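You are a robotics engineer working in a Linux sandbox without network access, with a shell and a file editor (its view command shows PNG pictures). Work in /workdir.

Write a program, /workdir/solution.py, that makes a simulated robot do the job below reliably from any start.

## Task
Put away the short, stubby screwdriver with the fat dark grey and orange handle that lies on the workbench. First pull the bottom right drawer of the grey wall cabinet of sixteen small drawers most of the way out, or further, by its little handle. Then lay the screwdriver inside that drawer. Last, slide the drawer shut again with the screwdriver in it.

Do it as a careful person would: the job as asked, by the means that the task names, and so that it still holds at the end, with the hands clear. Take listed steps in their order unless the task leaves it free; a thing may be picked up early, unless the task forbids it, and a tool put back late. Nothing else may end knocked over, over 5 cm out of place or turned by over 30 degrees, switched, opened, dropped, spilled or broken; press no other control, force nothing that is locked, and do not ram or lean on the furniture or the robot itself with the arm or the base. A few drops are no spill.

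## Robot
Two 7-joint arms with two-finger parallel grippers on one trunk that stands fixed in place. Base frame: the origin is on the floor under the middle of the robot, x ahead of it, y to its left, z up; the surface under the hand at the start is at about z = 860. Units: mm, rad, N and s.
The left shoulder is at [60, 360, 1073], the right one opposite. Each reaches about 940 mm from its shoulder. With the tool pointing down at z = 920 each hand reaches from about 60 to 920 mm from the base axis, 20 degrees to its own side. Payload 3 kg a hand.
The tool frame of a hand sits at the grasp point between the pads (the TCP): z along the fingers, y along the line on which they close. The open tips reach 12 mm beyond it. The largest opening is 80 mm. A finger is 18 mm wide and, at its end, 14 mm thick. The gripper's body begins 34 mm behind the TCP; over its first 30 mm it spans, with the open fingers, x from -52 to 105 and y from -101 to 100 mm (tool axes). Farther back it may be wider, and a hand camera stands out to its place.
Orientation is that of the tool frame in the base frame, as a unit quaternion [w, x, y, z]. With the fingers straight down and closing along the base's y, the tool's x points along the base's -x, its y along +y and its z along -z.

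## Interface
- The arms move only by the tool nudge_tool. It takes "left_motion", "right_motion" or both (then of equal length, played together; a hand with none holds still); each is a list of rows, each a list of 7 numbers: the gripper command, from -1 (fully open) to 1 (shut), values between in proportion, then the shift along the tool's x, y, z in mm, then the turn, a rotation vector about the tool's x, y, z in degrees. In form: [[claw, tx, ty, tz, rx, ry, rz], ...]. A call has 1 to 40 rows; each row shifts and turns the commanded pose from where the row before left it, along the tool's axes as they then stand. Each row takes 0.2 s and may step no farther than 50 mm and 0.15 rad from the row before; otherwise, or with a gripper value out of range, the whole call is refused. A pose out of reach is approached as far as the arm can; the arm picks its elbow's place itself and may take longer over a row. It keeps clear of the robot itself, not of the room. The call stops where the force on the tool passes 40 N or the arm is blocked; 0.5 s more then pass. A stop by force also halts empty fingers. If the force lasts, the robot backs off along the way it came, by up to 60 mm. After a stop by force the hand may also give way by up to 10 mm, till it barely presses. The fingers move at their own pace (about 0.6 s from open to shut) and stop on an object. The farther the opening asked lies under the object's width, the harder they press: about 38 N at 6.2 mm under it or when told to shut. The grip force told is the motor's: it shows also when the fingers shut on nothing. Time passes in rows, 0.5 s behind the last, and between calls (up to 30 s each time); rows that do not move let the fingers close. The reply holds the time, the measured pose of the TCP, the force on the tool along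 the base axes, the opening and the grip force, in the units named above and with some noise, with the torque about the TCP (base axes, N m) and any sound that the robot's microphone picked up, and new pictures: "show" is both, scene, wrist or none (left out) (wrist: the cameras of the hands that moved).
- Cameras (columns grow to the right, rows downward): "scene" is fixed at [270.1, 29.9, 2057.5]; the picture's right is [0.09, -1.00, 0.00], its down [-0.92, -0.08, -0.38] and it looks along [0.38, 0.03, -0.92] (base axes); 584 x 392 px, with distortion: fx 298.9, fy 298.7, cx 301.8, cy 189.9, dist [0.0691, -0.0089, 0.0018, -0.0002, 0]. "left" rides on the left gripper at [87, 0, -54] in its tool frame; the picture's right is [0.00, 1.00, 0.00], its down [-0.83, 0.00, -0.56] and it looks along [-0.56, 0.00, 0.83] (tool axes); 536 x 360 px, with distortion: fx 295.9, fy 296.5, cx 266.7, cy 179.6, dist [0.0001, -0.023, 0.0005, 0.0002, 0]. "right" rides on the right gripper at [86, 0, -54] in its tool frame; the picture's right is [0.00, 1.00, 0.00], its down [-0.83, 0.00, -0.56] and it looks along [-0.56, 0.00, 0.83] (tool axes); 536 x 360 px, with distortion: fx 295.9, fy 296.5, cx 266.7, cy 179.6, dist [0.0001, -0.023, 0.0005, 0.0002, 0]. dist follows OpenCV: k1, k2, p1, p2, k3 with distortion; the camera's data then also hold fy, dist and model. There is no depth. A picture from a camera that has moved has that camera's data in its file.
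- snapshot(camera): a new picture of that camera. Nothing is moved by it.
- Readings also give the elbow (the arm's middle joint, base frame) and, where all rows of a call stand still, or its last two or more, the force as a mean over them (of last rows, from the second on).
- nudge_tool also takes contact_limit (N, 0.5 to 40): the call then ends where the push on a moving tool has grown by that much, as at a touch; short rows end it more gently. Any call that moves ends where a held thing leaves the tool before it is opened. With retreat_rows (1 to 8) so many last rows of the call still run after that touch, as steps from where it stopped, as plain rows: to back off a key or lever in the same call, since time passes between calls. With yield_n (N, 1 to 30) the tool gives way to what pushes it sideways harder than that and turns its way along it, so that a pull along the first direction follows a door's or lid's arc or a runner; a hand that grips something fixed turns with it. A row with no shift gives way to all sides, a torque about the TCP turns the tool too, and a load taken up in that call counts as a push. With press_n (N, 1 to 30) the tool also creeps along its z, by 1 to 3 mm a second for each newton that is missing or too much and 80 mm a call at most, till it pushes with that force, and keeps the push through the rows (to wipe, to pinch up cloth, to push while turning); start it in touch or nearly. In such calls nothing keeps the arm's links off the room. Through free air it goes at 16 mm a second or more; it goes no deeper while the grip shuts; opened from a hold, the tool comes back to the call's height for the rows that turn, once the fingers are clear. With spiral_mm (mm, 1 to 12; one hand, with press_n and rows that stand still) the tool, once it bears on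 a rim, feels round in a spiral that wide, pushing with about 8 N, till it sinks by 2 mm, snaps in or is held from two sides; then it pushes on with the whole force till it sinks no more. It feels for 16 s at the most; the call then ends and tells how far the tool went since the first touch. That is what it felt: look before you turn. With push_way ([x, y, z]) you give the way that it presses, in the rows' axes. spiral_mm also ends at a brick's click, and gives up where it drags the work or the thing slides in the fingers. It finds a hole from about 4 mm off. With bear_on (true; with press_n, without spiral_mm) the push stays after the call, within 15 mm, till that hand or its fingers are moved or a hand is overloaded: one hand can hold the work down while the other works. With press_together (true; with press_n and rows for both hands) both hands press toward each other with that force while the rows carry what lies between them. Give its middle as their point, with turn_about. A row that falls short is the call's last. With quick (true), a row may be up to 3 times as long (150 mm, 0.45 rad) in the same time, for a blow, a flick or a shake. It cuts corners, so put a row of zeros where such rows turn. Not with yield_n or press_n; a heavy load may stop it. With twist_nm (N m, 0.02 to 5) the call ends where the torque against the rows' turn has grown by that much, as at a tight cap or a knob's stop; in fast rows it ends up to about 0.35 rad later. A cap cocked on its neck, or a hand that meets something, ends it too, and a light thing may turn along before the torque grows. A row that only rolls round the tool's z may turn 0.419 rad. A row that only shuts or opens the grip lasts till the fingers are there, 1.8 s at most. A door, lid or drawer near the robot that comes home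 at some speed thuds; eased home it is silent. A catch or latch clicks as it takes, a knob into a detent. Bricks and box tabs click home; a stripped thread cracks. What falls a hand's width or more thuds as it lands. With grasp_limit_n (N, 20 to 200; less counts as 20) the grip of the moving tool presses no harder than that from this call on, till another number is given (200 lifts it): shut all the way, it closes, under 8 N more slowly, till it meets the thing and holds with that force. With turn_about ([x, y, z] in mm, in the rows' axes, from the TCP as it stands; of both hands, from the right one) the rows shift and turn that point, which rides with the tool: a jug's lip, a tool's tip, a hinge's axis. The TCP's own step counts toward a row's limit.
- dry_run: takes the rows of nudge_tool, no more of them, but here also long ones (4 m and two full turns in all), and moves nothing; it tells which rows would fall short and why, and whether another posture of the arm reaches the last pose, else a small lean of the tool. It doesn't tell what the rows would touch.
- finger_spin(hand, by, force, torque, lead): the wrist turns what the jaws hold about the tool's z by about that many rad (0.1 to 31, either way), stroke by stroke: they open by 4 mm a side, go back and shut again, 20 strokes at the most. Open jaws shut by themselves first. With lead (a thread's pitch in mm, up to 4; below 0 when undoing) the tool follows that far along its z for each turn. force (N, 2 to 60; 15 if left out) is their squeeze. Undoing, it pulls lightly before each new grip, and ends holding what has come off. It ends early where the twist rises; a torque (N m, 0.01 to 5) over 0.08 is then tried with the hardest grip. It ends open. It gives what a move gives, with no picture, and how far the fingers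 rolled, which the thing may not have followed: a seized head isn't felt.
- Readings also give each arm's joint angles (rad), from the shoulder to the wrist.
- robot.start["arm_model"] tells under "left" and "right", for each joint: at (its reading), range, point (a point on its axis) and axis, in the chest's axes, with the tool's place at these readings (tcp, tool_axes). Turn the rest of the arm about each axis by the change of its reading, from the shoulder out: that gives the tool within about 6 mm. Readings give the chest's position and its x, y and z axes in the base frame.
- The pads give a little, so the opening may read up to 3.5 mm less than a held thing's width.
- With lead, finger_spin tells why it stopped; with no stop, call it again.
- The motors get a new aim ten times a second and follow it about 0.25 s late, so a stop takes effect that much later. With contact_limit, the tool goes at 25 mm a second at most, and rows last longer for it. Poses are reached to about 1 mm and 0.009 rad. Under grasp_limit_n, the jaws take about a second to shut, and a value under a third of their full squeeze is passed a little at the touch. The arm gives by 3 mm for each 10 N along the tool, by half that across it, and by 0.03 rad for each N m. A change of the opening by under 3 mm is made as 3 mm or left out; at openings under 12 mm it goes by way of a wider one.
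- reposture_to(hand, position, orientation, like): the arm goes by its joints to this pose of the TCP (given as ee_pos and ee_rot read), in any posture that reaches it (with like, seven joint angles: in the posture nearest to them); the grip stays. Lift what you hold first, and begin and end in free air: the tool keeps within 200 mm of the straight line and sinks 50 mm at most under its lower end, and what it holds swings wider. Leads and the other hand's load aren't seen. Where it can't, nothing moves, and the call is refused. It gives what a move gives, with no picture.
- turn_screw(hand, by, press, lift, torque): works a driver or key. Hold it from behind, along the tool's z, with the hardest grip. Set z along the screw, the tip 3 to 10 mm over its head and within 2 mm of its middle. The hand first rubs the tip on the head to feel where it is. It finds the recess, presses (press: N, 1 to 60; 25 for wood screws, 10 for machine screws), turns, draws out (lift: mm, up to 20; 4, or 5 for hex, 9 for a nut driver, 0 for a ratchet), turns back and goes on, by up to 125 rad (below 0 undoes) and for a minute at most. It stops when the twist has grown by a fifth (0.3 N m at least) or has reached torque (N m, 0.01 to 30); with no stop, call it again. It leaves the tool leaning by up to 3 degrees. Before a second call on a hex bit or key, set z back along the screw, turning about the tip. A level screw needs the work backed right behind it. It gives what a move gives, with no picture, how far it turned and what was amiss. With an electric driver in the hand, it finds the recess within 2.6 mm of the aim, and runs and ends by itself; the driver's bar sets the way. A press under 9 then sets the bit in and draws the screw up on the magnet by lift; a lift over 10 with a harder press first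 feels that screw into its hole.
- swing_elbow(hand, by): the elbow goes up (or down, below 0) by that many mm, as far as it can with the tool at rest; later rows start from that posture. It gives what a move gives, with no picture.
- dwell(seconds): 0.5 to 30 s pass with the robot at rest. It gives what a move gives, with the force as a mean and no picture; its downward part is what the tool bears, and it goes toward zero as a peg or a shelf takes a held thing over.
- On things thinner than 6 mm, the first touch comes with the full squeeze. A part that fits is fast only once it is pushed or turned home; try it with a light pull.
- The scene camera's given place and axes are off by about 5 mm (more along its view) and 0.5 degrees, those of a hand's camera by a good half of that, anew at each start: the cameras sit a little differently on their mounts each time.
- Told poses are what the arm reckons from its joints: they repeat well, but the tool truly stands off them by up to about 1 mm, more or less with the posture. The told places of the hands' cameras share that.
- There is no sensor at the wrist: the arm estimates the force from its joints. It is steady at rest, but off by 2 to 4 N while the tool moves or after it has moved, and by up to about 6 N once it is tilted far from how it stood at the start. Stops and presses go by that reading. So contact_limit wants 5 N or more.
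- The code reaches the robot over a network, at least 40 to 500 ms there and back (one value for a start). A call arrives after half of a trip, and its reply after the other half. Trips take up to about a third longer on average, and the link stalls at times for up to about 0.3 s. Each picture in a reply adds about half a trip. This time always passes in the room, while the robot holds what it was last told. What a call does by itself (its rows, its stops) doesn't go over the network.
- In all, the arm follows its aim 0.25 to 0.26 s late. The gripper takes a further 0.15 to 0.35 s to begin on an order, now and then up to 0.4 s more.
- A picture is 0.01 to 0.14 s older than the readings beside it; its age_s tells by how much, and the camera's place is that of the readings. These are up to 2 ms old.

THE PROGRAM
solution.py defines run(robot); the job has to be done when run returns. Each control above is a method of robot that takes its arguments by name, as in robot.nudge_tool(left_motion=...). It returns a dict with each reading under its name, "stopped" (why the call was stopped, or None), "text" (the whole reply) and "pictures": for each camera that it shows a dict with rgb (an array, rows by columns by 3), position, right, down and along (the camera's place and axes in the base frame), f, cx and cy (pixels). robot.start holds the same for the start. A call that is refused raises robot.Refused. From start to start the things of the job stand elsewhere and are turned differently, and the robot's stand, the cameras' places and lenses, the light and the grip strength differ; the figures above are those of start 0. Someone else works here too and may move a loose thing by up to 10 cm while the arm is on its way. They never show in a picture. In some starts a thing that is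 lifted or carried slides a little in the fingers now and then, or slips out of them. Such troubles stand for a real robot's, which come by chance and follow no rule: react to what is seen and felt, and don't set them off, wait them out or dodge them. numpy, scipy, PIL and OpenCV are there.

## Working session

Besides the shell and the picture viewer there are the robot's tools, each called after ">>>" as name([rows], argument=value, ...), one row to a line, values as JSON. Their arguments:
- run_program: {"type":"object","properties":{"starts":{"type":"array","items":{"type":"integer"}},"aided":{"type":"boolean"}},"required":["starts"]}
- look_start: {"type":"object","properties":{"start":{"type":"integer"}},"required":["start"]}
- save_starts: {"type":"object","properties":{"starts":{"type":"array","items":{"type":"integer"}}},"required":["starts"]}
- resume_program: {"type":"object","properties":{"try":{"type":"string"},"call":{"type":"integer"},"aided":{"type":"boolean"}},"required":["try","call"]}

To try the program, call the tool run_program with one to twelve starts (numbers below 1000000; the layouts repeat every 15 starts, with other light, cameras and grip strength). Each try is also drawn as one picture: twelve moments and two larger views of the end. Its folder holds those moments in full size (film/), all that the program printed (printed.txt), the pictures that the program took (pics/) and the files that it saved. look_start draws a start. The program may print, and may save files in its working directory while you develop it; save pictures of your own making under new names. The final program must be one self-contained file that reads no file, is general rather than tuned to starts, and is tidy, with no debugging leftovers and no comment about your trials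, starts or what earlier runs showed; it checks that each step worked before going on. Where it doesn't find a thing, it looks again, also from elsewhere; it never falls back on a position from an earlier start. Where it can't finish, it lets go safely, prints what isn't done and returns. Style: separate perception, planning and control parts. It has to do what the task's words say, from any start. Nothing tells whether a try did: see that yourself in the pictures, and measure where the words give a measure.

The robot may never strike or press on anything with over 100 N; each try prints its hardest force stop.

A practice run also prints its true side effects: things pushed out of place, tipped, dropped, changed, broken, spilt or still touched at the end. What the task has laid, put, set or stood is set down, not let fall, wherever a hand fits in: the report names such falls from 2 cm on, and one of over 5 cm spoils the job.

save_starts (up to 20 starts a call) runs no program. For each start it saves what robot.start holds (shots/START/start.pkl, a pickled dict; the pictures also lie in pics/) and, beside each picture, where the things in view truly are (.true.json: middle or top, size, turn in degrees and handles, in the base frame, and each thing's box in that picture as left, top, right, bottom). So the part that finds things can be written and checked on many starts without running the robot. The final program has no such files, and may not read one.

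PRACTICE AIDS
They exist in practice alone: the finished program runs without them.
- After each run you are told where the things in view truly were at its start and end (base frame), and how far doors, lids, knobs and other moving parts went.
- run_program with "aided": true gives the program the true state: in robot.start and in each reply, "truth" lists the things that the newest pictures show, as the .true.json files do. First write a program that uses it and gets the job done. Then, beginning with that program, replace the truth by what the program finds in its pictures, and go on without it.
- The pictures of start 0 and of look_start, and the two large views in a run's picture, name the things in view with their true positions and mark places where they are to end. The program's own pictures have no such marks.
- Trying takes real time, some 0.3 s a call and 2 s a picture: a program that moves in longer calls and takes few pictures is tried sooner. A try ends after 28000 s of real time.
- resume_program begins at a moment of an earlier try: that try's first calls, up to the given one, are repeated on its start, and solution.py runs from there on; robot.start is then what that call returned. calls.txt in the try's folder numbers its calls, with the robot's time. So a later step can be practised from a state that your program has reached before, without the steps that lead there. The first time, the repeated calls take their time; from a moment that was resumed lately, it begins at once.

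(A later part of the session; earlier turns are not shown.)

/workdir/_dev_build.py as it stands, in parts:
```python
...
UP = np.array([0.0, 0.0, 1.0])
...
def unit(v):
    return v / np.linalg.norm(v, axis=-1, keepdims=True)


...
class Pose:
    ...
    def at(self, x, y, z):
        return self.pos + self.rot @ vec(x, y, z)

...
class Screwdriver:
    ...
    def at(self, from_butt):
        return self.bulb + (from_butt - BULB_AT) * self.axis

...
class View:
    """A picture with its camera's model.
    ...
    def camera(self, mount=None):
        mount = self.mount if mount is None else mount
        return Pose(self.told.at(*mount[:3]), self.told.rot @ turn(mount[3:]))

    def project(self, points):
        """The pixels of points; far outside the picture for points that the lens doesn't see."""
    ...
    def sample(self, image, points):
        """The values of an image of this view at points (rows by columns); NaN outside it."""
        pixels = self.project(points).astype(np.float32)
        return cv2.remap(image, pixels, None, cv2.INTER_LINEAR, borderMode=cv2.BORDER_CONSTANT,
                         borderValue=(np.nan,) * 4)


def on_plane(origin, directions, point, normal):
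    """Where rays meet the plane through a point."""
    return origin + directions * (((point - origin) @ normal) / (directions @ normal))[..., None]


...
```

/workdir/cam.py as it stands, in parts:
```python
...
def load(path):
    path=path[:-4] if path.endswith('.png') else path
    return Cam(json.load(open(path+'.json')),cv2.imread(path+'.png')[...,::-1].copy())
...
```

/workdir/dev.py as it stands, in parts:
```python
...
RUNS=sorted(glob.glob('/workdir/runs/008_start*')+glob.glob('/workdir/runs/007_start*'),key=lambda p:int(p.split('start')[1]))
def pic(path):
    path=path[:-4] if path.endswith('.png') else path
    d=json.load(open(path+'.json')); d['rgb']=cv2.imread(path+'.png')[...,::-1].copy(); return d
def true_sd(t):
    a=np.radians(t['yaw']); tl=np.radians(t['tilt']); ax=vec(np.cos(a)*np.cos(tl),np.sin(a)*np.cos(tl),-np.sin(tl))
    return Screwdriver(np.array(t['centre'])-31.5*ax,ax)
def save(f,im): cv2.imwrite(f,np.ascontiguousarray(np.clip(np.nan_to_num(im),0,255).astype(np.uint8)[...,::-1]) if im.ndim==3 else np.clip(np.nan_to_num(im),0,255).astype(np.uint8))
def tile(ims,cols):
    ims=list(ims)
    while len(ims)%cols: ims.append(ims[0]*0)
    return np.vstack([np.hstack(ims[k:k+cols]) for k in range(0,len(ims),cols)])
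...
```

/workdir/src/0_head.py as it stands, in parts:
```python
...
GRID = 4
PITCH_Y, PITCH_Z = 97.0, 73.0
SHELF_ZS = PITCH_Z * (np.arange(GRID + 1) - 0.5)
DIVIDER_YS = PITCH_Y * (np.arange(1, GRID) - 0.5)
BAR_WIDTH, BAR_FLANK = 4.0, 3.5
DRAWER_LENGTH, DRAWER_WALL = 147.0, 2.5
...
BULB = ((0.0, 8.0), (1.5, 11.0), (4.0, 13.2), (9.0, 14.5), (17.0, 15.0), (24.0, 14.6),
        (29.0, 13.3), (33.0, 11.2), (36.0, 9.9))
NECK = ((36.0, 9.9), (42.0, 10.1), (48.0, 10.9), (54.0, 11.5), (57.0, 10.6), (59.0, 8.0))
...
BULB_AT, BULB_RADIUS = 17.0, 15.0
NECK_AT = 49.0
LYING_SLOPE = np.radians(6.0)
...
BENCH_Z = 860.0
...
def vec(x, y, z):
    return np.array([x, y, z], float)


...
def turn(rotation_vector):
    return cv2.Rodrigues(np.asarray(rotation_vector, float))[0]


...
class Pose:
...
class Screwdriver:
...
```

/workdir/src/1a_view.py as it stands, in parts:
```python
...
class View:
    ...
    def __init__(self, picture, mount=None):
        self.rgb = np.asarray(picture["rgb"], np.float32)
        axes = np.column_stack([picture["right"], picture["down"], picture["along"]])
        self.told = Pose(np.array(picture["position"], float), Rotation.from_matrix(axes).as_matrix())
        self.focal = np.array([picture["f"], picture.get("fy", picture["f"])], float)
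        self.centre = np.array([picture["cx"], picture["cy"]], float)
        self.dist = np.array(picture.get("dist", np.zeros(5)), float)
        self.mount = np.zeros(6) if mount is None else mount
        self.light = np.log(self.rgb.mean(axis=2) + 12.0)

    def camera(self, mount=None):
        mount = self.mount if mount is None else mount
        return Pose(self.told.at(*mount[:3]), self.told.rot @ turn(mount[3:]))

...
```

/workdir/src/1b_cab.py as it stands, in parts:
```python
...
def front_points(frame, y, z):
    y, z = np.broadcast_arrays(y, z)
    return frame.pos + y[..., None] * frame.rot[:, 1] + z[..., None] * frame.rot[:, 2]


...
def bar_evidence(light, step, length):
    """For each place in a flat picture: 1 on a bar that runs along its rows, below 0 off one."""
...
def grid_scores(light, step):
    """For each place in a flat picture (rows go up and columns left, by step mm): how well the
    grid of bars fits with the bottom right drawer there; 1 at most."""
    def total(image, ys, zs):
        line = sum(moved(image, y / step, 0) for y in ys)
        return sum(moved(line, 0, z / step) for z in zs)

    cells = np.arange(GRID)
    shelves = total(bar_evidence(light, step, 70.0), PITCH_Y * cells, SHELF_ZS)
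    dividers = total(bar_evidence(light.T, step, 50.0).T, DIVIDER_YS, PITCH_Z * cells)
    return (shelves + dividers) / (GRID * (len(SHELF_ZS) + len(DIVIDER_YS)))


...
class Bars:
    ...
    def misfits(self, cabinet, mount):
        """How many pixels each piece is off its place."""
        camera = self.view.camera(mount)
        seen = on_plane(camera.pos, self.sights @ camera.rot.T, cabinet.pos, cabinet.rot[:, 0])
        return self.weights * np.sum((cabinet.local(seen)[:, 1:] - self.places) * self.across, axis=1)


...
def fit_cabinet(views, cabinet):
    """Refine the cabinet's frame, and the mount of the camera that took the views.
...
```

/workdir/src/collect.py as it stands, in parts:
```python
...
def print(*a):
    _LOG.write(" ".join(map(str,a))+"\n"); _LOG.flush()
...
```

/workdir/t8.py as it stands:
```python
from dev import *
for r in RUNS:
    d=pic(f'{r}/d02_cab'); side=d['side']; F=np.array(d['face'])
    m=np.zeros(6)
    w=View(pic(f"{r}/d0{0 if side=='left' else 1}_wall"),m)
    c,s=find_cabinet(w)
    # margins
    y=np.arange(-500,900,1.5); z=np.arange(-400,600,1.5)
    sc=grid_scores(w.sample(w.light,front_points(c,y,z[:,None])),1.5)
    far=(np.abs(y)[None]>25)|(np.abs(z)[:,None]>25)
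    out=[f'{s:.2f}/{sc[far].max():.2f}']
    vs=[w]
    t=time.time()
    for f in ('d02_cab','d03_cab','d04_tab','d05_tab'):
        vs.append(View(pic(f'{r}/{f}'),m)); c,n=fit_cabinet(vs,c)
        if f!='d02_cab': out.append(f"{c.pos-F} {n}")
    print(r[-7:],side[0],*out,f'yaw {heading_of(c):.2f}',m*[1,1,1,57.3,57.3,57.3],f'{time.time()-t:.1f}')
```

View /workdir/viz/m1.png

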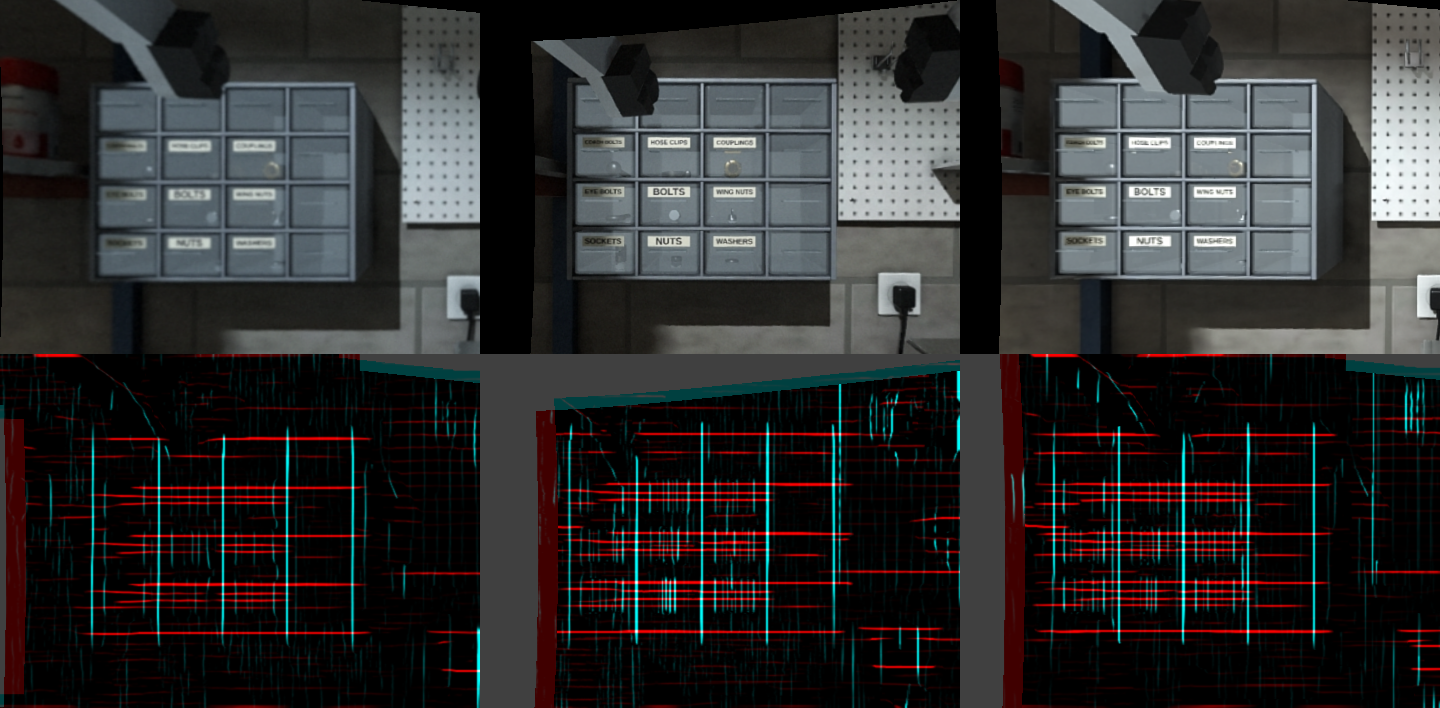

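```bash
cd /workdir && python3 - <<'E'
s=open('/workdir/src/0_head.py').read()
s=s.replace("""PITCH_Y, PITCH_Z = 97.0, 73.0
SHELF_ZS = PITCH_Z * (np.arange(GRID + 1) - 0.5)
DIVIDER_YS = PITCH_Y * (np.arange(1, GRID) - 0.5)
""","""PITCH_Y, PITCH_Z = 96.7, 72.9
SHELF_ZS = (-35.0, 38.1, 111.0, 183.9, 258.8)
DIVIDER_YS = (48.6, 145.3, 242.0)
SIDE_YS = (-49.3, 339.9)
DIVIDER_SETBACK = 1.0
""")
open('/workdir/src/0_head.py','w').write(s)
s=open('/workdir/src/1b_cab.py').read()
s=s.replace("""    dividers = total(bar_evidence(light.T, step, 50.0).T, DIVIDER_YS, PITCH_Z * cells)
    return (shelves + dividers) / (GRID * (len(SHELF_ZS) + len(DIVIDER_YS)))
""","""    uprights = total(bar_evidence(light.T, step, 50.0).T, DIVIDER_YS + SIDE_YS, PITCH_Z * cells)
    return (shelves + uprights) / (2 * GRID * (GRID + 1))
""")
s=s.replace("""        seen = on_plane(camera.pos, self.sights @ camera.rot.T, cabinet.pos, cabinet.rot[:, 0])
""","""        fronts = cabinet.pos + DIVIDER_SETBACK * self.across[:, :1] * cabinet.rot[:, 0]
        seen = on_plane(camera.pos, self.sights @ camera.rot.T, fronts, cabinet.rot[:, 0])
""")
open('/workdir/src/1b_cab.py','w').write(s)
E
cat > t11.py <<'E'
from dev import *
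A=[]
for r in RUNS:
  for f in ('d00_wall','d01_wall'):
    d=pic(f'{r}/{f}'); v=View(d); c,n=fit_cabinet([v],Pose(np.array(d['face']),np.eye(3)))
    row=[]
    for y0 in (-49.3,339.9):
        y=y0+np.arange(-10,10,.25); p=np.nanmean(v.sample(v.light,front_points(c,y,np.arange(-20,170,2.)[:,None])),0)
        rd=p[14:-14]-np.maximum(p[:-28],p[28:]); row+=[y[14+np.argmax(rd)],rd.max()]
    A.append(row)
print(np.nanmedian(A,0), np.nanstd(A,0))
E
python3 t11.py 2>/dev/null; python3 t8.py
```

```text
[-49.55   0.2  340.9    0.13] [1.37 0.12 2.12 0.04]
_start0 r 0.53/0.41 [0.81 0.54 0.83] 40 [ 0.61 -0.81 -0.44] 53 [ 0.57 -0.89 -0.49] 19 yaw 0.12 [-2.83 -0.07 -1.95 -0.33  0.02  0.03] 1.1
_start1 l 0.53/0.41 [-0.29 -2.54  1.83] 39 [ 0.23 -0.25 -0.68] 15 [ 0.19 -0.33 -0.67] 12 yaw 0.10 [ 1.12 -3.07  3.88 -0.37  0.02 -0.1 ] 1.0
_start2 l 0.44/0.37 [ 0.08  0.9  -0.  ] 39 [ 0.11  0.78 -0.24] 15 [ 0.02  0.81 -0.24] 9 yaw 0.06 [-0.87 -0.5   3.63 -0.15  0.18  0.05] 1.0
_start3 l 0.54/0.42 [1.55 2.08 0.26] 37 [0.95 1.58 1.26] 15 [0.88 1.56 1.19] 11 yaw 0.09 [-0.72  0.57 -1.33 -0.14  0.21 -0.19] 1.0
_start4 l 0.56/0.45 [-0.32  1.17  0.9 ] 40 [-0.68  0.69  0.25] 15 [-0.74  0.75  0.32] 9 yaw 0.01 [-0.3   0.06  4.46 -0.03 -0.07 -0.09] 1.0
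_start5 l 0.56/0.39 [ 1.44 -0.07  1.38] 39 [ 1.14 -0.48  0.39] 15 [ 1.08 -0.5   0.38] 12 yaw 0.07 [-1.08 -1.85 -1.99  0.03  0.27  0.23] 1.1
_start6 r 0.60/0.46 [ 0.43  1.12 -1.28] 39 [ 0.89  0.29 -0.81] 56 [ 0.92  0.18 -0.78] 17 yaw 0.06 [-1.32  1.09  4.64  0.13  0.2  -0.12] 1.1
_start7 l 0.49/0.39 [ 0.13 -2.6   0.3 ] 39 [ 0.93  0.2  -0.37] 15 [ 0.74  0.24 -0.4 ] 11 yaw 0.08 [ 3.98  0.82  1.58 -0.27  0.25  0.02] 1.1
_start8 l 0.47/0.34 [ 0.72 -2.97  0.56] 37 [ 1.   -1.17  0.1 ] 15 [ 0.92 -1.14  0.17] 6 yaw 0.01 [ 2.37  0.74  3.07 -0.43 -0.21  0.13] 1.2
_start9 l 0.56/0.45 [-1.28 -0.48  0.99] 39 [-1.33 -0.23  2.26] 15 [-1.41 -0.15  2.27] 10 yaw -0.05 [ 0.81  1.95  0.3  -0.2   0.06  0.07] 1.1
start10 l 0.47/0.40 [ 0.06 -1.8   1.73] 40 [-0.1  -0.4   1.44] 15 [-0.36 -0.31  1.46] 10 yaw -0.15 [ 1.78  0.32  3.1   0.14  0.2  -0.02] 1.1
start11 l 0.43/0.31 [ 0.39 -0.31  1.97] 41 [0.31 0.34 1.21] 15 [0.14 0.44 1.23] 12 yaw 0.03 [ 1.01 -0.72 -1.85 -0.24 -0.08 -0.45] 1.1
start12 r 0.68/0.46 [-0.18  0.32 -3.13] 41 [ 0.31 -0.22 -1.66] 52 [ 0.22 -0.28 -1.72] 16 yaw 0.05 [-1.36  2.57  6.6  -0.01  0.21 -0.08] 1.2
start13 r 0.62/0.38 [ 0.7   0.3  -0.19] 40 [ 0.08  0.84 -1.72] 55 [ 0.03  0.73 -1.67] 16 yaw 0.17 [ 1.15 -1.77  2.52 -0.09  0.34  0.19] 1.1
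```

```bash
cd /workdir && cat > t12.py <<'E'
from dev import *
import pickle
ims=[]
def crop(v,s,half=75,n=114):
    a=unit(s.axis*[1,1,0]); b=np.cross(UP,a); t=np.linspace(-half,half,n); c=s.at(45)
    return v.sample(v.rgb,c+t[None,:,None]*a-t[:,None,None]*b)
rows=[[] for _ in range(7)]
for k,r in enumerate(RUNS):
    st=pickle.load(open(f'shots/{k}/start.pkl','rb'))
    d=pic(f'{r}/d09_top'); s=true_sd(d['sd'])
    for j,cam in enumerate(('scene','left','right')): rows[j].append(crop(View(st['pictures'][cam]),s))
    for j,f in enumerate(('d07_bench','d09_top','d10_hover','d11_hover')):
        rows[3+j].append(crop(View(pic(f'{r}/{f}')),s))
save('viz/m1.png',tile(sum(rows,[]),14))
E
python3 t12.py
```

```text
(no output)
```

View /workdir/viz/m1.png

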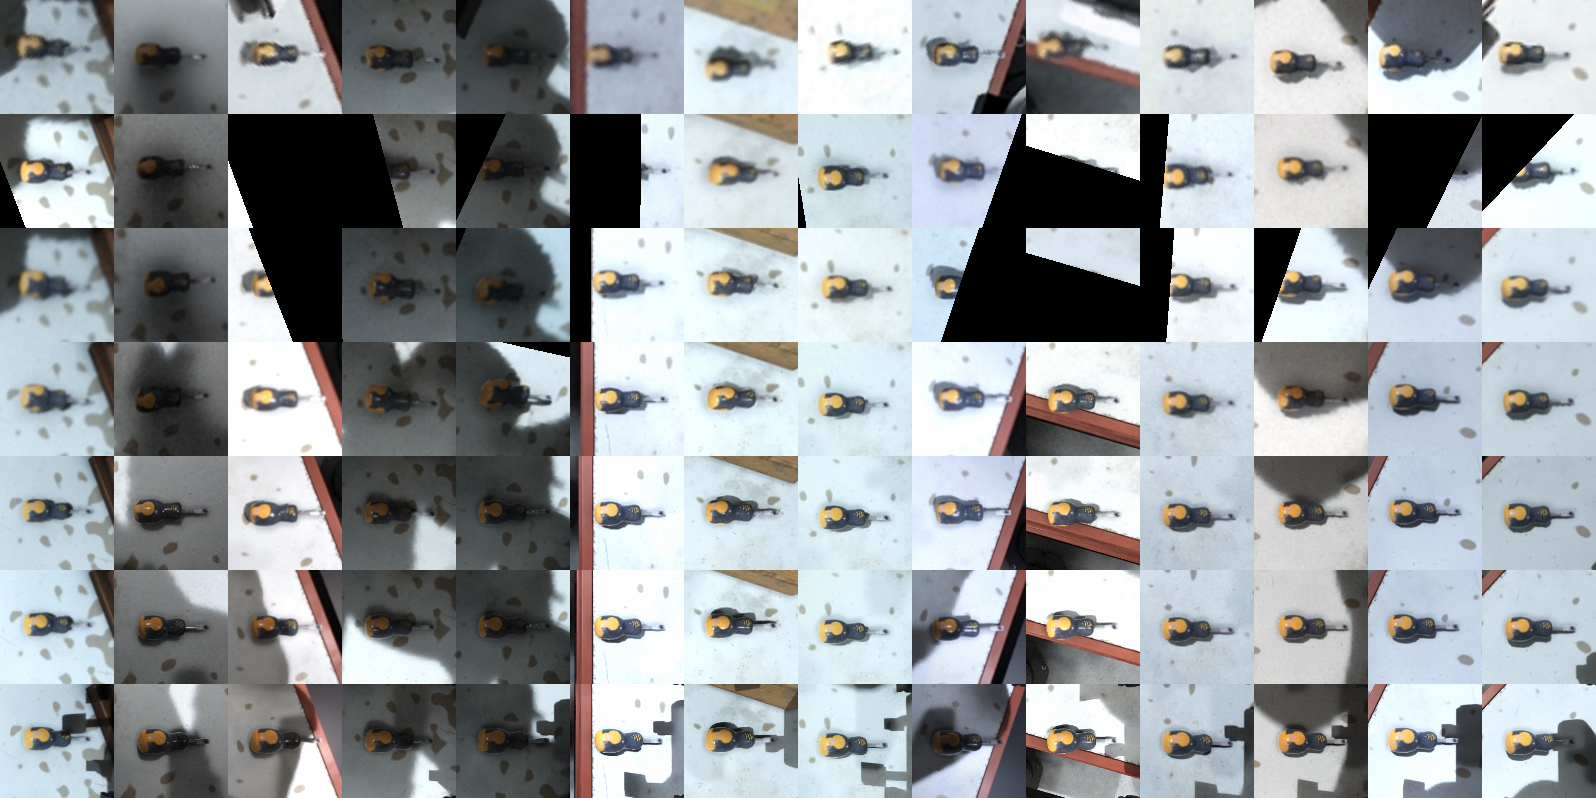

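```bash
cd /workdir && cat > t13.py <<'E'
from dev import *
import pickle
def org(v):
    r,g,b=np.moveaxis(cv2.GaussianBlur(v.rgb,(0,0),0.6)+8,-1,0)
    o=np.log(np.minimum(r,1.4*g)/b); return o-np.median(o)
ims=[]
for k,r in enumerate(RUNS):
    out=[]
    for f in ('d07_bench','d10_hover'):
        d=pic(f'{r}/{f}'); v=View(d); s=true_sd(d['sd']); o=org(v)
        e=unit(v.camera().pos-s.bulb); l=unit(np.cross(s.axis,e)); u=np.cross(l,s.axis)
        def pts(ss,ws,h): return np.array([[s.at(a)+w*l+h*u for w in ws] for a in ss])
        cap=pts(np.arange(3,25,2),np.arange(-8,9,2),11); neck=pts(np.arange(36,56,2),np.arange(-5,6,2),9); bg=pts(np.arange(0,70,4),[-26,-22,22,26],0)
        L=lambda P: np.nanmedian(v.sample(v.light,P)); O=lambda P,q=50: np.nanpercentile(v.sample(o,P),q)
        out+=[O(cap,70),O(neck),O(bg),L(cap)-L(bg),L(neck)-L(bg),L(bg)]
        if k in(0,1,4) : ims.append(np.dstack([o*200]*3)*[1,.8,.3]+v.rgb*0.2)
    print(k,np.array(out))
save('viz/m1.png',tile(ims[0::2]+ims[1::2],3))
E
python3 t13.py
```

```text
0 [ 0.34 -0.22 -0.04 -0.77 -0.92  5.38  0.67 -0.25 -0.04 -0.35 -0.97  5.47]
1 [ 0.85  0.07  0.02 -0.07 -0.68  4.02  1.02 -0.08  0.02 -0.38 -1.06  4.79]
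2 [ 0.6  -0.16 -0.04 -0.38 -0.82  5.59  0.9  -0.08 -0.01 -0.97 -1.23  5.52]
3 [ 0.66 -0.1  -0.01 -0.31 -0.68  4.43  0.88 -0.11 -0.02 -0.33 -0.84  4.53]
4 [ 0.64 -0.1  -0.01 -0.58 -0.75  4.28  0.99 -0.02  0.04 -0.18 -0.8   4.22]
5 [ 0.68 -0.27  0.   -0.23 -0.88  5.54  0.69 -0.3   0.04 -0.23 -0.92  5.58]
6 [ 0.67 -0.18 -0.04 -0.34 -0.93  5.5   0.83 -0.17 -0.02 -0.42 -0.98  5.53]
7 [ 0.62 -0.05 -0.03 -0.28 -0.73  5.47  0.81 -0.08 -0.02 -0.33 -0.94  5.51]
8 [ 0.54 -0.25  0.05 -0.39 -0.81  5.56  0.88 -0.01  0.06 -0.91 -0.64  5.54]
9 [ 0.69 -0.13  0.21  0.04 -0.5   5.18  0.63 -0.16  0.    0.14 -0.38  5.17]
10 [ 0.76 -0.07 -0.02 -0.24 -0.78  5.39  0.92 -0.13 -0.01 -0.3  -0.98  5.37]
11 [ 0.73 -0.14 -0.03 -0.2  -0.85  4.79  0.89 -0.21 -0.05 -0.31 -1.12  5.39]
12 [ 0.52 -0.18 -0.03 -0.89 -1.13  5.33  0.82 -0.19 -0.02 -0.48 -1.06  5.41]
13 [ 0.75 -0.03 -0.03 -0.3  -0.9   5.36  0.95 -0.18 -0.02 -0.29 -1.03  5.42]
```

View /workdir/viz/m1.png

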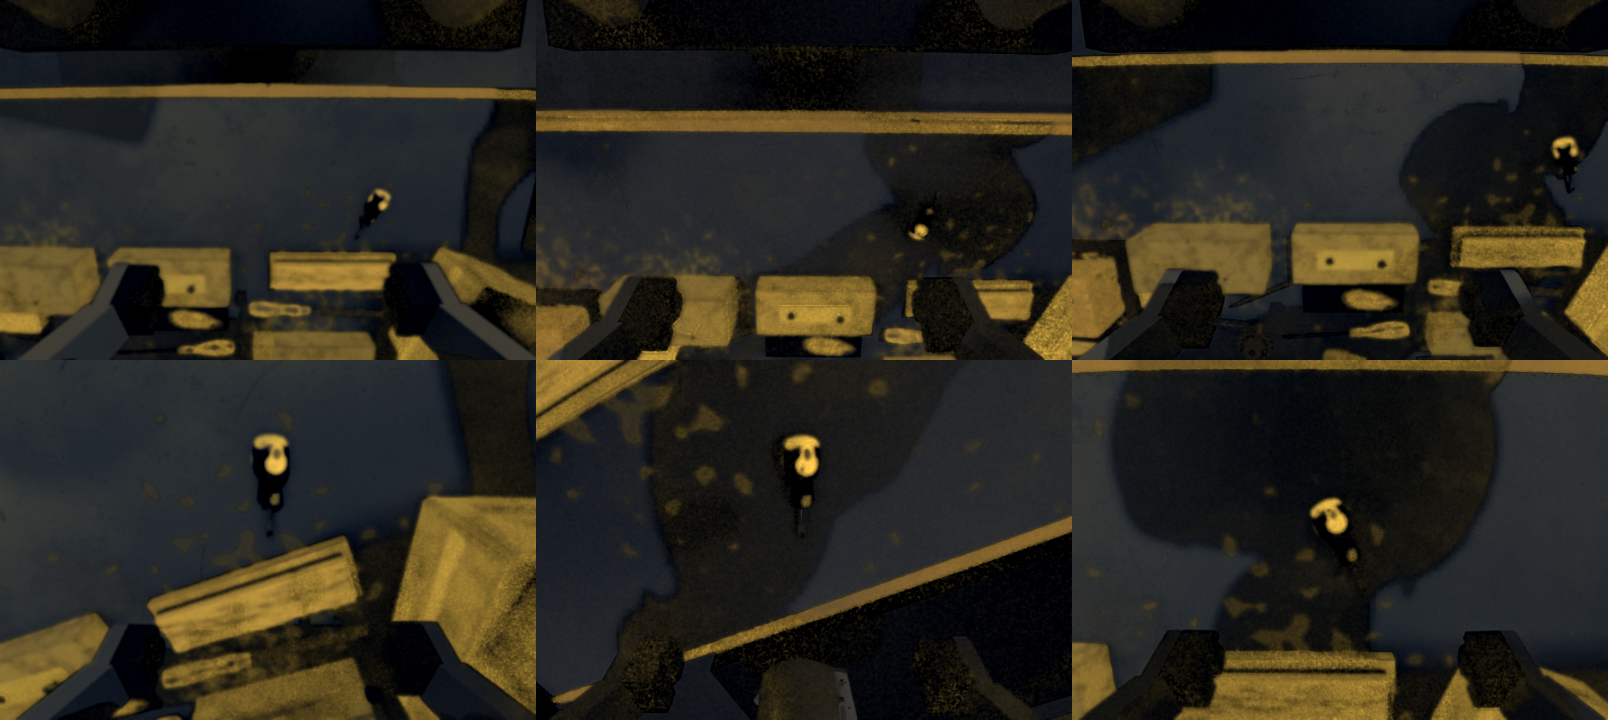

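```bash
cd /workdir && python3 - <<'E'
s=open('/workdir/src/1a_view.py').read()
s=s.replace("""        self.light = np.log(self.rgb.mean(axis=2) + 12.0)
""","""        self.light = np.log(self.rgb.mean(axis=2) + 12.0)
        red, green, blue = cv2.split(cv2.GaussianBlur(self.rgb, (0, 0), 0.6) + 8.0)
        orange = np.log(np.minimum(red, 1.4 * green) / blue)
        self.orange = orange - np.median(orange)
""")
open('/workdir/src/1a_view.py','w').write(s)
E
cat > src/1c_sd.py <<'E'

# --- The screwdriver: an orange butt on a handle that is darker than what lies around it. ---

def skin(screwdriver, profile):
    """Points on a part of the screwdriver, their distances from the butt and their normals."""
    stations, radii = np.array(profile).T
    slopes = np.gradient(radii, stations)
    side = unit(np.cross(screwdriver.axis, UP + 1e-3))
    angles = np.linspace(0.0, 2.0 * np.pi, 28, endpoint=False)[:, None]
    spokes = np.cos(angles) * side + np.sin(angles) * np.cross(side, screwdriver.axis)
    points = screwdriver.at(stations[:, None, None]) + radii[:, None, None] * spokes
    normals = unit(spokes - slopes[:, None, None] * screwdriver.axis)
    return points.reshape(-1, 3), np.repeat(stations, len(spokes)), normals.reshape(-1, 3)


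class Template:
    """The places at which a view has to show the handle's outline and its two colours."""

    def __init__(self, view, screwdriver):
        self.view = view
        eye = view.camera().pos
        sight = unit(screwdriver.bulb - eye)
        side = unit(np.cross(sight, screwdriver.axis + 1e-3))
        screen = np.column_stack([side, np.cross(sight, side)])

        def flat(points):
            return np.float32(1000.0 * ((points - eye) @ screen) / ((points - eye) @ sight)[:, None])

        def outside(points, hull):
            outline = flat(hull)
            return np.array([cv2.pointPolygonTest(outline, tuple(map(float, p)), True) < -1.0
                             for p in flat(points)], bool)

        parts = [skin(screwdriver, profile) for profile in (BULB, NECK)]
        hulls = [points[cv2.convexHull(flat(points), returnPoints=False)[:, 0]] for points, _, _ in parts]
        rims, outward = [], []
        for hull, other in zip(hulls, hulls[::-1]):
            loop = np.vstack([hull, hull[:1]])
            way = np.r_[0.0, np.cumsum(np.linalg.norm(np.diff(loop @ screen, axis=0), axis=1))]
            rim = np.column_stack([np.interp(np.arange(0.0, way[-1], 2.5), way, c) for c in loop.T])
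            normals = unit(np.cross(np.roll(rim, -1, axis=0) - np.roll(rim, 1, axis=0), rim - eye))
            normals *= np.sign(np.sum(normals * (rim - rim.mean(axis=0))))
            free = outside(rim + 1.5 * normals, other)
            rims.append(rim[free])
            outward.append(normals[free])
        rim, outward = np.vstack(rims), np.vstack(outward)
        margin = max(1.2, 1.5 * np.linalg.norm(screwdriver.bulb - eye) / view.focal[0])

        points, stations, normals = (np.concatenate(column) for column in zip(*parts))
        facing = np.sum(normals * unit(eye - points), axis=1) > 0.45
        neck = points[facing & (stations > 32.0) & (stations < 58.0)]
        if sight @ screwdriver.axis > 0.0:
            neck = neck[outside(neck, hulls[0])]
        groups = [rim - margin * outward, rim + margin * outward, rim + (margin + 6.0) * outward,
                  points[facing & (stations < 25.0)], neck]
        self.points = np.vstack(groups)
        self.splits = np.cumsum([len(group) for group in groups])[:-1]

    def scores(self, pivot, shifts, rotations):
        """How well the view agrees with the template so shifted and turned; 1 at most."""
        turns = Rotation.from_rotvec(rotations).as_matrix().transpose(0, 2, 1)
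        points = (self.points - pivot) @ turns + (pivot + shifts)[:, None]
        both = self.view.sample(np.dstack([self.view.light, self.view.orange]), points)
        inner, outer, around, butt, neck = np.split(both, self.splits, axis=1)

        def share(values, low, high):
            """The mean of the values that rank between two shares, in each row."""
            ranked = np.sort(np.nan_to_num(values), axis=1)
            count = ranked.shape[1]
            return ranked[:, int(low * count):max(int(high * count), 1)].sum(axis=1) / max(
                int(high * count) - int(low * count), 1)

        def rises(values, low, high):
            return np.clip((values - low) / (high - low), 0.02, 1.0)

        step = np.nan_to_num(inner - outer)
        outline = np.maximum(np.tanh(-step[..., 0] / 0.35), np.tanh(step[..., 1] / 0.35)).mean(axis=1)
        orange = share(butt[..., 1], 0.6, 1.0)
        return (np.maximum(outline, 0.0)
                * rises(orange - share(around[..., 1], 0.3, 0.8), 0.1, 0.55)
                * rises(orange - share(neck[..., 1], 0.2, 0.9), 0.1, 0.55))


def fit_screwdriver(views, guess, freedoms, rounds=6, tries=160):
    """Move a guess to where the views agree with it best.

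    Each row of freedoms is a shift and a turn (6 numbers) by which the guess may well be off.
    """
    random = np.random.default_rng(0)
    best, spread = guess, np.eye(len(freedoms))
    for _ in range(rounds):
        steps = random.standard_normal((tries, len(freedoms))) @ spread
        steps[0] = 0.0
        moves = steps @ freedoms
        pivot = best.at(HANDLE_MIDDLE)
        scores = np.mean([Template(view, best).scores(pivot, moves[:, :3], moves[:, 3:])
                          for view in views], axis=0)
        elite = np.argsort(-scores)[:tries // 10]
        shift, rot = moves[elite[0], :3], turn(moves[elite[0], 3:])
        best = Screwdriver(pivot + shift + rot @ (best.bulb - pivot), rot @ best.axis, scores[elite[0]])
        scatter = steps[elite] - steps[elite[0]]
        spread = np.linalg.cholesky(0.6 * scatter.T @ scatter / len(elite) + 0.05 * spread.T @ spread).T
    return best


def lying_freedoms(shift, rise, swing):
    return np.diag([shift, shift, rise, 0.0, 0.0, np.radians(swing)])[[0, 1, 2, 5]]


def orange_spots(view, height, count):
    """The places at a height where the view shows small orange things, the clearest first."""
    step = 2.0
    x, y = np.arange(0.0, 1100.0, step), np.arange(-900.0, 900.0, step)
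    points = np.stack(np.broadcast_arrays(x[:, None], y, height), axis=-1)
    flat = np.maximum(np.nan_to_num(view.sample(view.orange, points)), 0.0)
    spots = cv2.GaussianBlur(flat, (0, 0), 5.0 / step) - cv2.GaussianBlur(flat, (0, 0), 16.0 / step)
    peaks = (spots == cv2.dilate(spots, np.ones((13, 13)))) & (spots > 0.1)
    return points[peaks][np.argsort(-spots[peaks])[:count]]


def find_screwdrivers(view, surface=BENCH_Z, count=24):
    """Things in a view that might be the screwdriver lying on a surface, the likeliest first."""
    found = []
    for spot in orange_spots(view, surface + BULB_RADIUS + 8.0, count):
        guesses = []
        for heading in np.radians(np.arange(0.0, 360.0, 24.0)):
            axis = turn(UP * heading) @ vec(np.cos(LYING_SLOPE), 0.0, -np.sin(LYING_SLOPE))
            guess = Screwdriver(spot - 8.0 * UP + 4.0 * axis * (1, 1, 0), axis)
            guesses.append(fit_screwdriver([view], guess, lying_freedoms(4.0, 0.0, 8.0), 1, 60))
        found.append(max(guesses, key=lambda guess: guess.score))
    found.sort(key=lambda guess: -guess.score)
    found = [fit_screwdriver([view], guess, lying_freedoms(3.0, 0.0, 8.0)) for guess in found[:5]]
    return sorted(found, key=lambda guess: -guess.score)


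E
sed -i 's/^NECK_AT = 49.0/HANDLE_MIDDLE, NECK_AT = 30.0, 49.0/' src/0_head.py
cat > t14.py <<'E'
from dev import *
import pickle
def calib(r):
    import os
    f=r+'/mount.pkl'
    if not os.path.exists(f):
        d=pic(f'{r}/d02_cab'); m=np.zeros(6)
        vs=[View(pic(f'{r}/{f}'),m) for f in (f"d0{0 if d['side']=='left' else 1}_wall",'d02_cab','d03_cab','d04_tab')]
        fit_cabinet(vs,Pose(np.array(d['face']),np.eye(3))); pickle.dump(m,open(f,'wb'))
    return pickle.load(open(f,'rb'))
if __name__=='__main__':
  for k,r in enumerate(RUNS):
    m=calib(r); out=[]; t=time.time()
    for f in ('d07_bench','d09_top','d10_hover','d11_hover'):
        d=pic(f'{r}/{f}'); v=View(d,m); s=true_sd(d['sd']); F=find_screwdrivers(v)
        good=[x for x in F if np.linalg.norm(x.bulb-s.bulb)<15]; bad=[x.score for x in F if np.linalg.norm(x.bulb-s.bulb)>25]
        if good:
            g=good[0]; e=g.bulb-s.bulb; a=unit(s.axis*[1,1,0])
            out.append(f"{g.score:.2f}/{max(bad+[0]):.2f} {e@a:4.1f} {e@np.cross(UP,a):4.1f} {(g.heading-s.heading+180)%360-180:4.0f} |")
        else: out.append(f"MISS/{max(bad+[0]):.2f}                |")
    print(f'{k:2d}',*out,f'{time.time()-t:.0f}s')
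E
python3 t14.py
```

```text
 0 0.87/0.75  3.2 -1.6   -2 | 0.83/0.47  3.8  1.3    0 | 0.83/0.57  3.6  0.8    0 | 0.90/0.47  1.7  0.1   -1 | 4s
 1 0.88/0.75  1.7  2.2    1 | 0.89/0.59  1.0  1.9   -0 | 0.89/0.54  1.9  1.3   -1 | 0.85/0.22  0.7  0.9   -2 | 3s
 2 0.94/0.58  1.4 -0.9    1 | 0.92/0.32  1.7 -1.5    2 | 0.94/0.43  1.7 -0.5    0 | 0.82/0.24  0.5 -0.0   -0 | 3s
 3 0.90/0.72  1.9  0.1   -0 | 0.78/0.49  2.2 -0.2    0 | 0.80/0.52  1.7  0.1    1 | 0.85/0.37  1.3  0.0    1 | 4s
 4 0.94/0.71  2.0 -0.5   -0 | 0.81/0.48  0.9 -0.4    0 | 0.79/0.48  0.6 -0.6    1 | 0.85/0.35  0.5 -0.8   -0 | 4s
 5 0.82/0.74  2.0 -0.9    2 | 0.90/0.36  0.5  0.1    0 | 0.90/0.54  0.6  0.7   -0 | 0.88/0.38  0.5  0.5    1 | 3s
 6 0.97/0.81  0.9  0.9    1 | 0.90/0.48  0.6  1.2   -0 | 0.86/0.53  0.6 -0.3    0 | 0.89/0.49  0.3 -0.3    0 | 4s
 7 0.96/0.57  0.4 -0.7   -1 | 0.91/0.39 -0.2 -0.5   -0 | 0.92/0.58  0.3 -0.6   -0 | 0.91/0.41 -0.3 -0.4   -2 | 4s
 8 0.91/0.72  1.4 -0.4    2 | 0.87/0.39  1.0 -0.3    1 | 0.91/0.44  1.1 -0.7   -0 | 0.86/0.39  0.5 -0.1    2 | 3s
 9 0.66/0.77 -1.5  1.7   -3 | 0.73/0.39  0.7  1.6   -0 | 0.57/0.34 -0.2  0.4    9 | 0.68/0.35  1.0  0.5   -2 | 3s
10 0.95/0.73  0.9 -1.4   -1 | 0.88/0.49  0.7 -0.3   -1 | 0.90/0.48  1.0 -0.2   -0 | 0.86/0.35  1.5  0.3    0 | 3s
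11 0.94/0.71  2.7  2.0   -1 | 0.68/0.65  2.0  0.0   -7 | 0.90/0.57  2.8  0.6    1 | 0.79/0.34  2.1 -0.3    2 | 4s
12 0.86/0.82  1.7  1.3   -0 | 0.87/0.51  0.8  1.0   -0 | 0.89/0.60  1.3  0.8    0 | 0.86/0.29  0.6  0.9    0 | 3s
13 0.89/0.64  0.1  0.7   -1 | 0.87/0.49 -0.3  1.0    1 | 0.90/0.46  0.2  0.8    1 | 0.50/0.33 -2.3 -1.3  -88 | 3s
```

```bash
cd /workdir && cat >> dev.py <<'E'
def show(v,s,n=200,half=55,label=''):
    T=Template(v,s); px=v.project(T.points); c=v.project(s.at(35)); sc=n/(2*half*v.focal[0]/np.linalg.norm(s.bulb-v.camera().pos))
    M=np.float32([[sc,0,n/2-sc*c[0]],[0,sc,n/2-sc*c[1]]]); im=cv2.warpAffine(v.rgb,M,(n,n),flags=cv2.INTER_CUBIC)
    im=np.ascontiguousarray(255*np.clip(im/255,0,1)**0.7).astype(np.uint8)
    G=np.split((px-c)*sc+n/2,T.splits)
    for p in (G[0]+G[1])/2: cv2.circle(im,(int(round(p[0])),int(round(p[1]))),1,(0,255,0),-1)
    cv2.putText(im,f'{label} {s.score:.2f}',(3,14),0,0.45,(255,255,0)); return im
E
cat > t15.py <<'E'
from t14 import *
ims=[]
for k,f in ((0,'d07_bench'),(1,'d07_bench'),(6,'d07_bench'),(9,'d07_bench'),(12,'d07_bench'),(11,'d09_top'),(9,'d10_hover'),(13,'d11_hover')):
    r=RUNS[k]; v=View(pic(f'{r}/{f}'),calib(r))
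    F=find_screwdrivers(v)
    ims+=[show(v,s,label=f'{k}') for s in (F*3)[:3]]
save('viz/m1.png',tile(ims[0::3]+ims[1::3]+ims[2::3],8))
E
python3 t15.py
```

```text
(no output)
```

View /workdir/viz/m1.png

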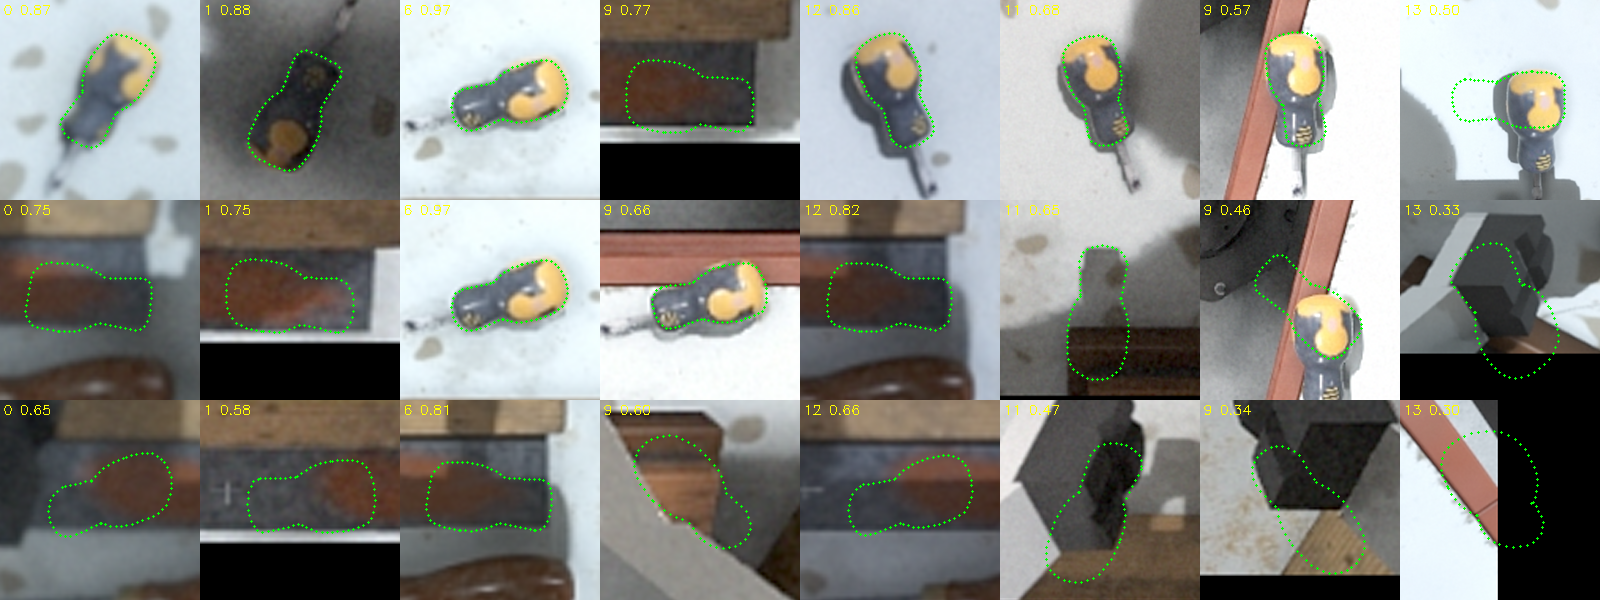

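```bash
cd /workdir && python3 - <<'E'
s=open('/workdir/src/1a_view.py').read()
s=s.replace("""        red, green, blue = cv2.split(cv2.GaussianBlur(self.rgb, (0, 0), 0.6) + 8.0)
        orange = np.log(np.minimum(red, 1.4 * green) / blue)
        self.orange = orange - np.median(orange)
""","""        red, green, blue = cv2.split(np.log(cv2.GaussianBlur(self.rgb, (0, 0), 0.6) + 8.0))
        redness, yellowness = (tint - np.median(tint) for tint in (red - green, green - blue))
        self.orange = 1.5 * yellowness - np.abs(redness - 0.5 * np.maximum(yellowness, 0.0))
""")
open('/workdir/src/1a_view.py','w').write(s)
s=open('/workdir/src/1c_sd.py').read()
s=s.replace("def __init__(self, view, screwdriver):","def __init__(self, view, screwdriver, slack=1.2):")
s=s.replace("margin = max(1.2, 1.5","margin = max(slack, 1.5")
s=s.replace("    for _ in range(rounds):\n","    for slack in np.maximum(3.5 * 0.75 ** np.arange(rounds), 1.2):\n")
s=s.replace("Template(view, best).scores","Template(view, best, slack).scores")
s=s.replace("        found.append(max(guesses, key=lambda guess: guess.score))","        found += sorted(guesses, key=lambda guess: -guess.score)[:2]")
s=s.replace("for guess in found[:5]]","for guess in found[:8]]")
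s=s.replace("""rises(orange - share(around[..., 1], 0.3, 0.8), 0.1, 0.55)
                * rises(orange - share(neck[..., 1], 0.2, 0.9), 0.1, 0.55))""","""rises(orange - np.maximum(share(around[..., 1], 0.4, 0.9), 0.0), 0.1, 0.6)
                * rises(-share(neck[..., 1], 0.2, 0.8), -0.4, -0.1))""")
open('/workdir/src/1c_sd.py','w').write(s)
E
python3 t14.py
```

```text
 0 0.86/0.41  3.2 -1.8   -2 | 0.84/0.35  3.8  1.2    0 | 0.83/0.44  3.9  1.2    0 | 0.89/0.25  1.8  0.1   -1 | 3s
 1 0.88/0.54  1.8  1.1    5 | 0.88/0.50  1.0  1.9   -0 | 0.87/0.15  2.2  1.3   -1 | 0.82/0.00  1.1  1.0   -2 | 2s
 2 0.92/0.39  1.5 -0.5   -1 | 0.92/0.07  1.8 -1.6    2 | 0.92/0.00  1.9 -0.5    0 | 0.79/0.00  1.7  0.5   -0 | 2s
 3 0.87/0.61  1.9  1.1   -4 | 0.75/0.41  2.5 -0.4    1 | 0.78/0.30  1.7  0.0    1 | 0.83/0.32  1.5 -0.1    1 | 3s
 4 0.89/0.49  1.8 -1.0    1 | 0.79/0.45  1.0 -0.4    0 | 0.78/0.46  0.7 -0.3    0 | 0.83/0.23  1.1 -0.6   -1 | 3s
 5 0.85/0.38  1.8 -0.8    2 | 0.90/0.00  0.4  0.1    0 | 0.90/0.20  0.7  0.8   -0 | 0.82/0.00  0.3  0.7   -5 | 2s
 6 0.97/0.45  1.1  0.9    1 | 0.90/0.23  0.9  1.0    1 | 0.71/0.34  1.8  0.4   12 | 0.85/0.29  0.6 -0.7    1 | 4s
 7 0.96/0.40  0.3 -0.6   -1 | 0.91/0.21  0.4 -0.6    0 | 0.89/0.37  1.1 -0.7   -1 | 0.92/0.23  0.4 -0.3   -3 | 4s
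 8 0.75/0.36  1.0  0.5    1 | 0.86/0.00  1.2 -0.4    1 | 0.88/0.00  1.4 -0.7   -0 | 0.82/0.00  0.0  0.4    1 | 2s
 9 0.76/0.53 -1.2  1.5   -3 | 0.81/0.00 -0.0  1.8   -1 | 0.75/0.30  0.1  0.4   -2 | 0.78/0.00  0.7  0.5   -3 | 2s
10 0.95/0.48  0.9 -1.4   -1 | 0.88/0.33  1.0 -0.2   -1 | 0.90/0.39  1.1 -0.2   -0 | 0.82/0.25  0.9  0.1   -6 | 3s
11 0.93/0.58  3.2  1.8   -0 | 0.68/0.35  4.8 -4.9    1 | 0.90/0.62  3.0  0.7    0 | 0.69/0.25  3.9 -4.7    9 | 3s
12 0.86/0.55  1.7  1.4   -0 | 0.73/0.13  2.6 -3.7   -0 | 0.77/0.30  1.5  0.8   -7 | 0.71/0.00  2.2 -4.2    2 | 2s
13 0.88/0.46  0.2  0.8   -1 | 0.86/0.32 -0.3  1.0    1 | 0.89/0.36  0.3  0.8    1 | 0.79/0.08 -0.3  0.8    1 | 3s
```

```bash
cd /workdir && python3 - <<'E'
s=open('/workdir/src/1c_sd.py').read()
a=s.index("def fit_screwdriver"); b=s.index("def lying_freedoms")
s=s[:a]+'''def fit_screwdriver(views, guess, freedoms, rough=False):
    """Move a guess to where the views agree with it best.

    Each row of freedoms is a shift and a turn (6 numbers) by which the guess may well be off.
    """
    random = np.random.default_rng(0)
    slack, tries, spreads = (3.5, 60, (1.0,)) if rough else (1.2, 400, (1.0, 0.8, 0.5, 0.25, 0.1))
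    best = guess
    for spread in spreads:
        moves = spread * random.standard_normal((tries, len(freedoms))) @ freedoms
        moves[0] = 0.0
        pivot = best.at(HANDLE_MIDDLE)
        scores = np.mean([Template(view, best, slack).scores(pivot, moves[:, :3], moves[:, 3:])
                          for view in views], axis=0)
        shift, rotation = np.split(moves[np.argmax(scores)], 2)
        rot = turn(rotation)
        best = Screwdriver(pivot + shift + rot @ (best.bulb - pivot), rot @ best.axis, scores.max())
    return best


'''+s[b:]
s=s.replace("8.0), 1, 60))","8.0), rough=True))")
open('/workdir/src/1c_sd.py','w').write(s)
E
python3 t14.py
```

```text
 0 0.86/0.41  3.3 -1.8   -2 | 0.84/0.35  3.8  1.3    0 | 0.84/0.44  3.7  0.9    0 | 0.89/0.25  1.8  0.1   -1 | 5s
 1 0.88/0.54  1.8  1.2    4 | 0.88/0.50  1.1  1.9   -0 | 0.87/0.16  2.0  1.3   -1 | 0.82/0.00  1.0  0.9   -2 | 3s
 2 0.92/0.39  1.6 -0.5   -1 | 0.92/0.07  1.8 -1.5    2 | 0.92/0.00  1.9 -0.5   -0 | 0.79/0.00  1.8  0.5   -1 | 2s
 3 0.87/0.61  1.8  1.2   -4 | 0.76/0.39  2.4 -0.2    0 | 0.78/0.29  1.7  0.1    1 | 0.83/0.32  1.4 -0.1    1 | 4s
 4 0.89/0.49  1.7 -1.1    1 | 0.79/0.44  1.0 -0.4    0 | 0.78/0.46  0.9 -0.3    0 | 0.83/0.23  1.3 -0.6   -1 | 3s
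 5 0.86/0.38  1.4  1.8   -3 | 0.90/0.00  0.4  0.1    0 | 0.90/0.20  0.5  0.7   -0 | 0.88/0.00  0.4  0.6    1 | 3s
 6 0.97/0.45  1.1  0.9    0 | 0.90/0.23  0.7  1.1    0 | 0.84/0.34  0.8 -0.0    0 | 0.87/0.30  0.4 -0.3    0 | 5s
 7 0.96/0.40  0.3 -0.6   -1 | 0.91/0.21 -0.2 -0.7    0 | 0.92/0.37  0.4 -0.6   -0 | 0.92/0.23  0.1 -0.3   -2 | 4s
 8 0.75/0.36  0.9  0.5    1 | 0.86/0.00  1.2 -0.3    1 | 0.88/0.00  1.1 -0.7   -0 | 0.84/0.00  0.6 -0.1    2 | 2s
 9 0.76/0.53 -1.4  1.8   -3 | 0.81/0.00 -0.1  1.8   -1 | 0.75/0.30  0.1  0.5   -2 | 0.79/0.00  0.9  0.6   -3 | 3s
10 0.95/0.48  1.0 -1.3   -1 | 0.88/0.33  0.9 -0.2   -1 | 0.90/0.39  1.0 -0.2   -0 | 0.86/0.24  1.6  0.3    0 | 4s
11 0.93/0.57  3.2  1.8   -0 | 0.68/0.32  4.7 -4.7    0 | 0.90/0.62  2.9  0.7    1 | 0.76/0.26  2.3 -0.3    2 | 4s
12 0.86/0.55  1.8  1.4   -0 | 0.86/0.13  1.0  1.1   -0 | 0.88/0.30  1.3  0.9    0 | 0.85/0.00  1.1  1.0    0 | 3s
13 0.88/0.46  0.2  0.8   -1 | 0.86/0.33 -0.3  1.0    0 | 0.89/0.37  0.2  0.9    0 | 0.79/0.08  1.0  1.0    1 | 3s
```

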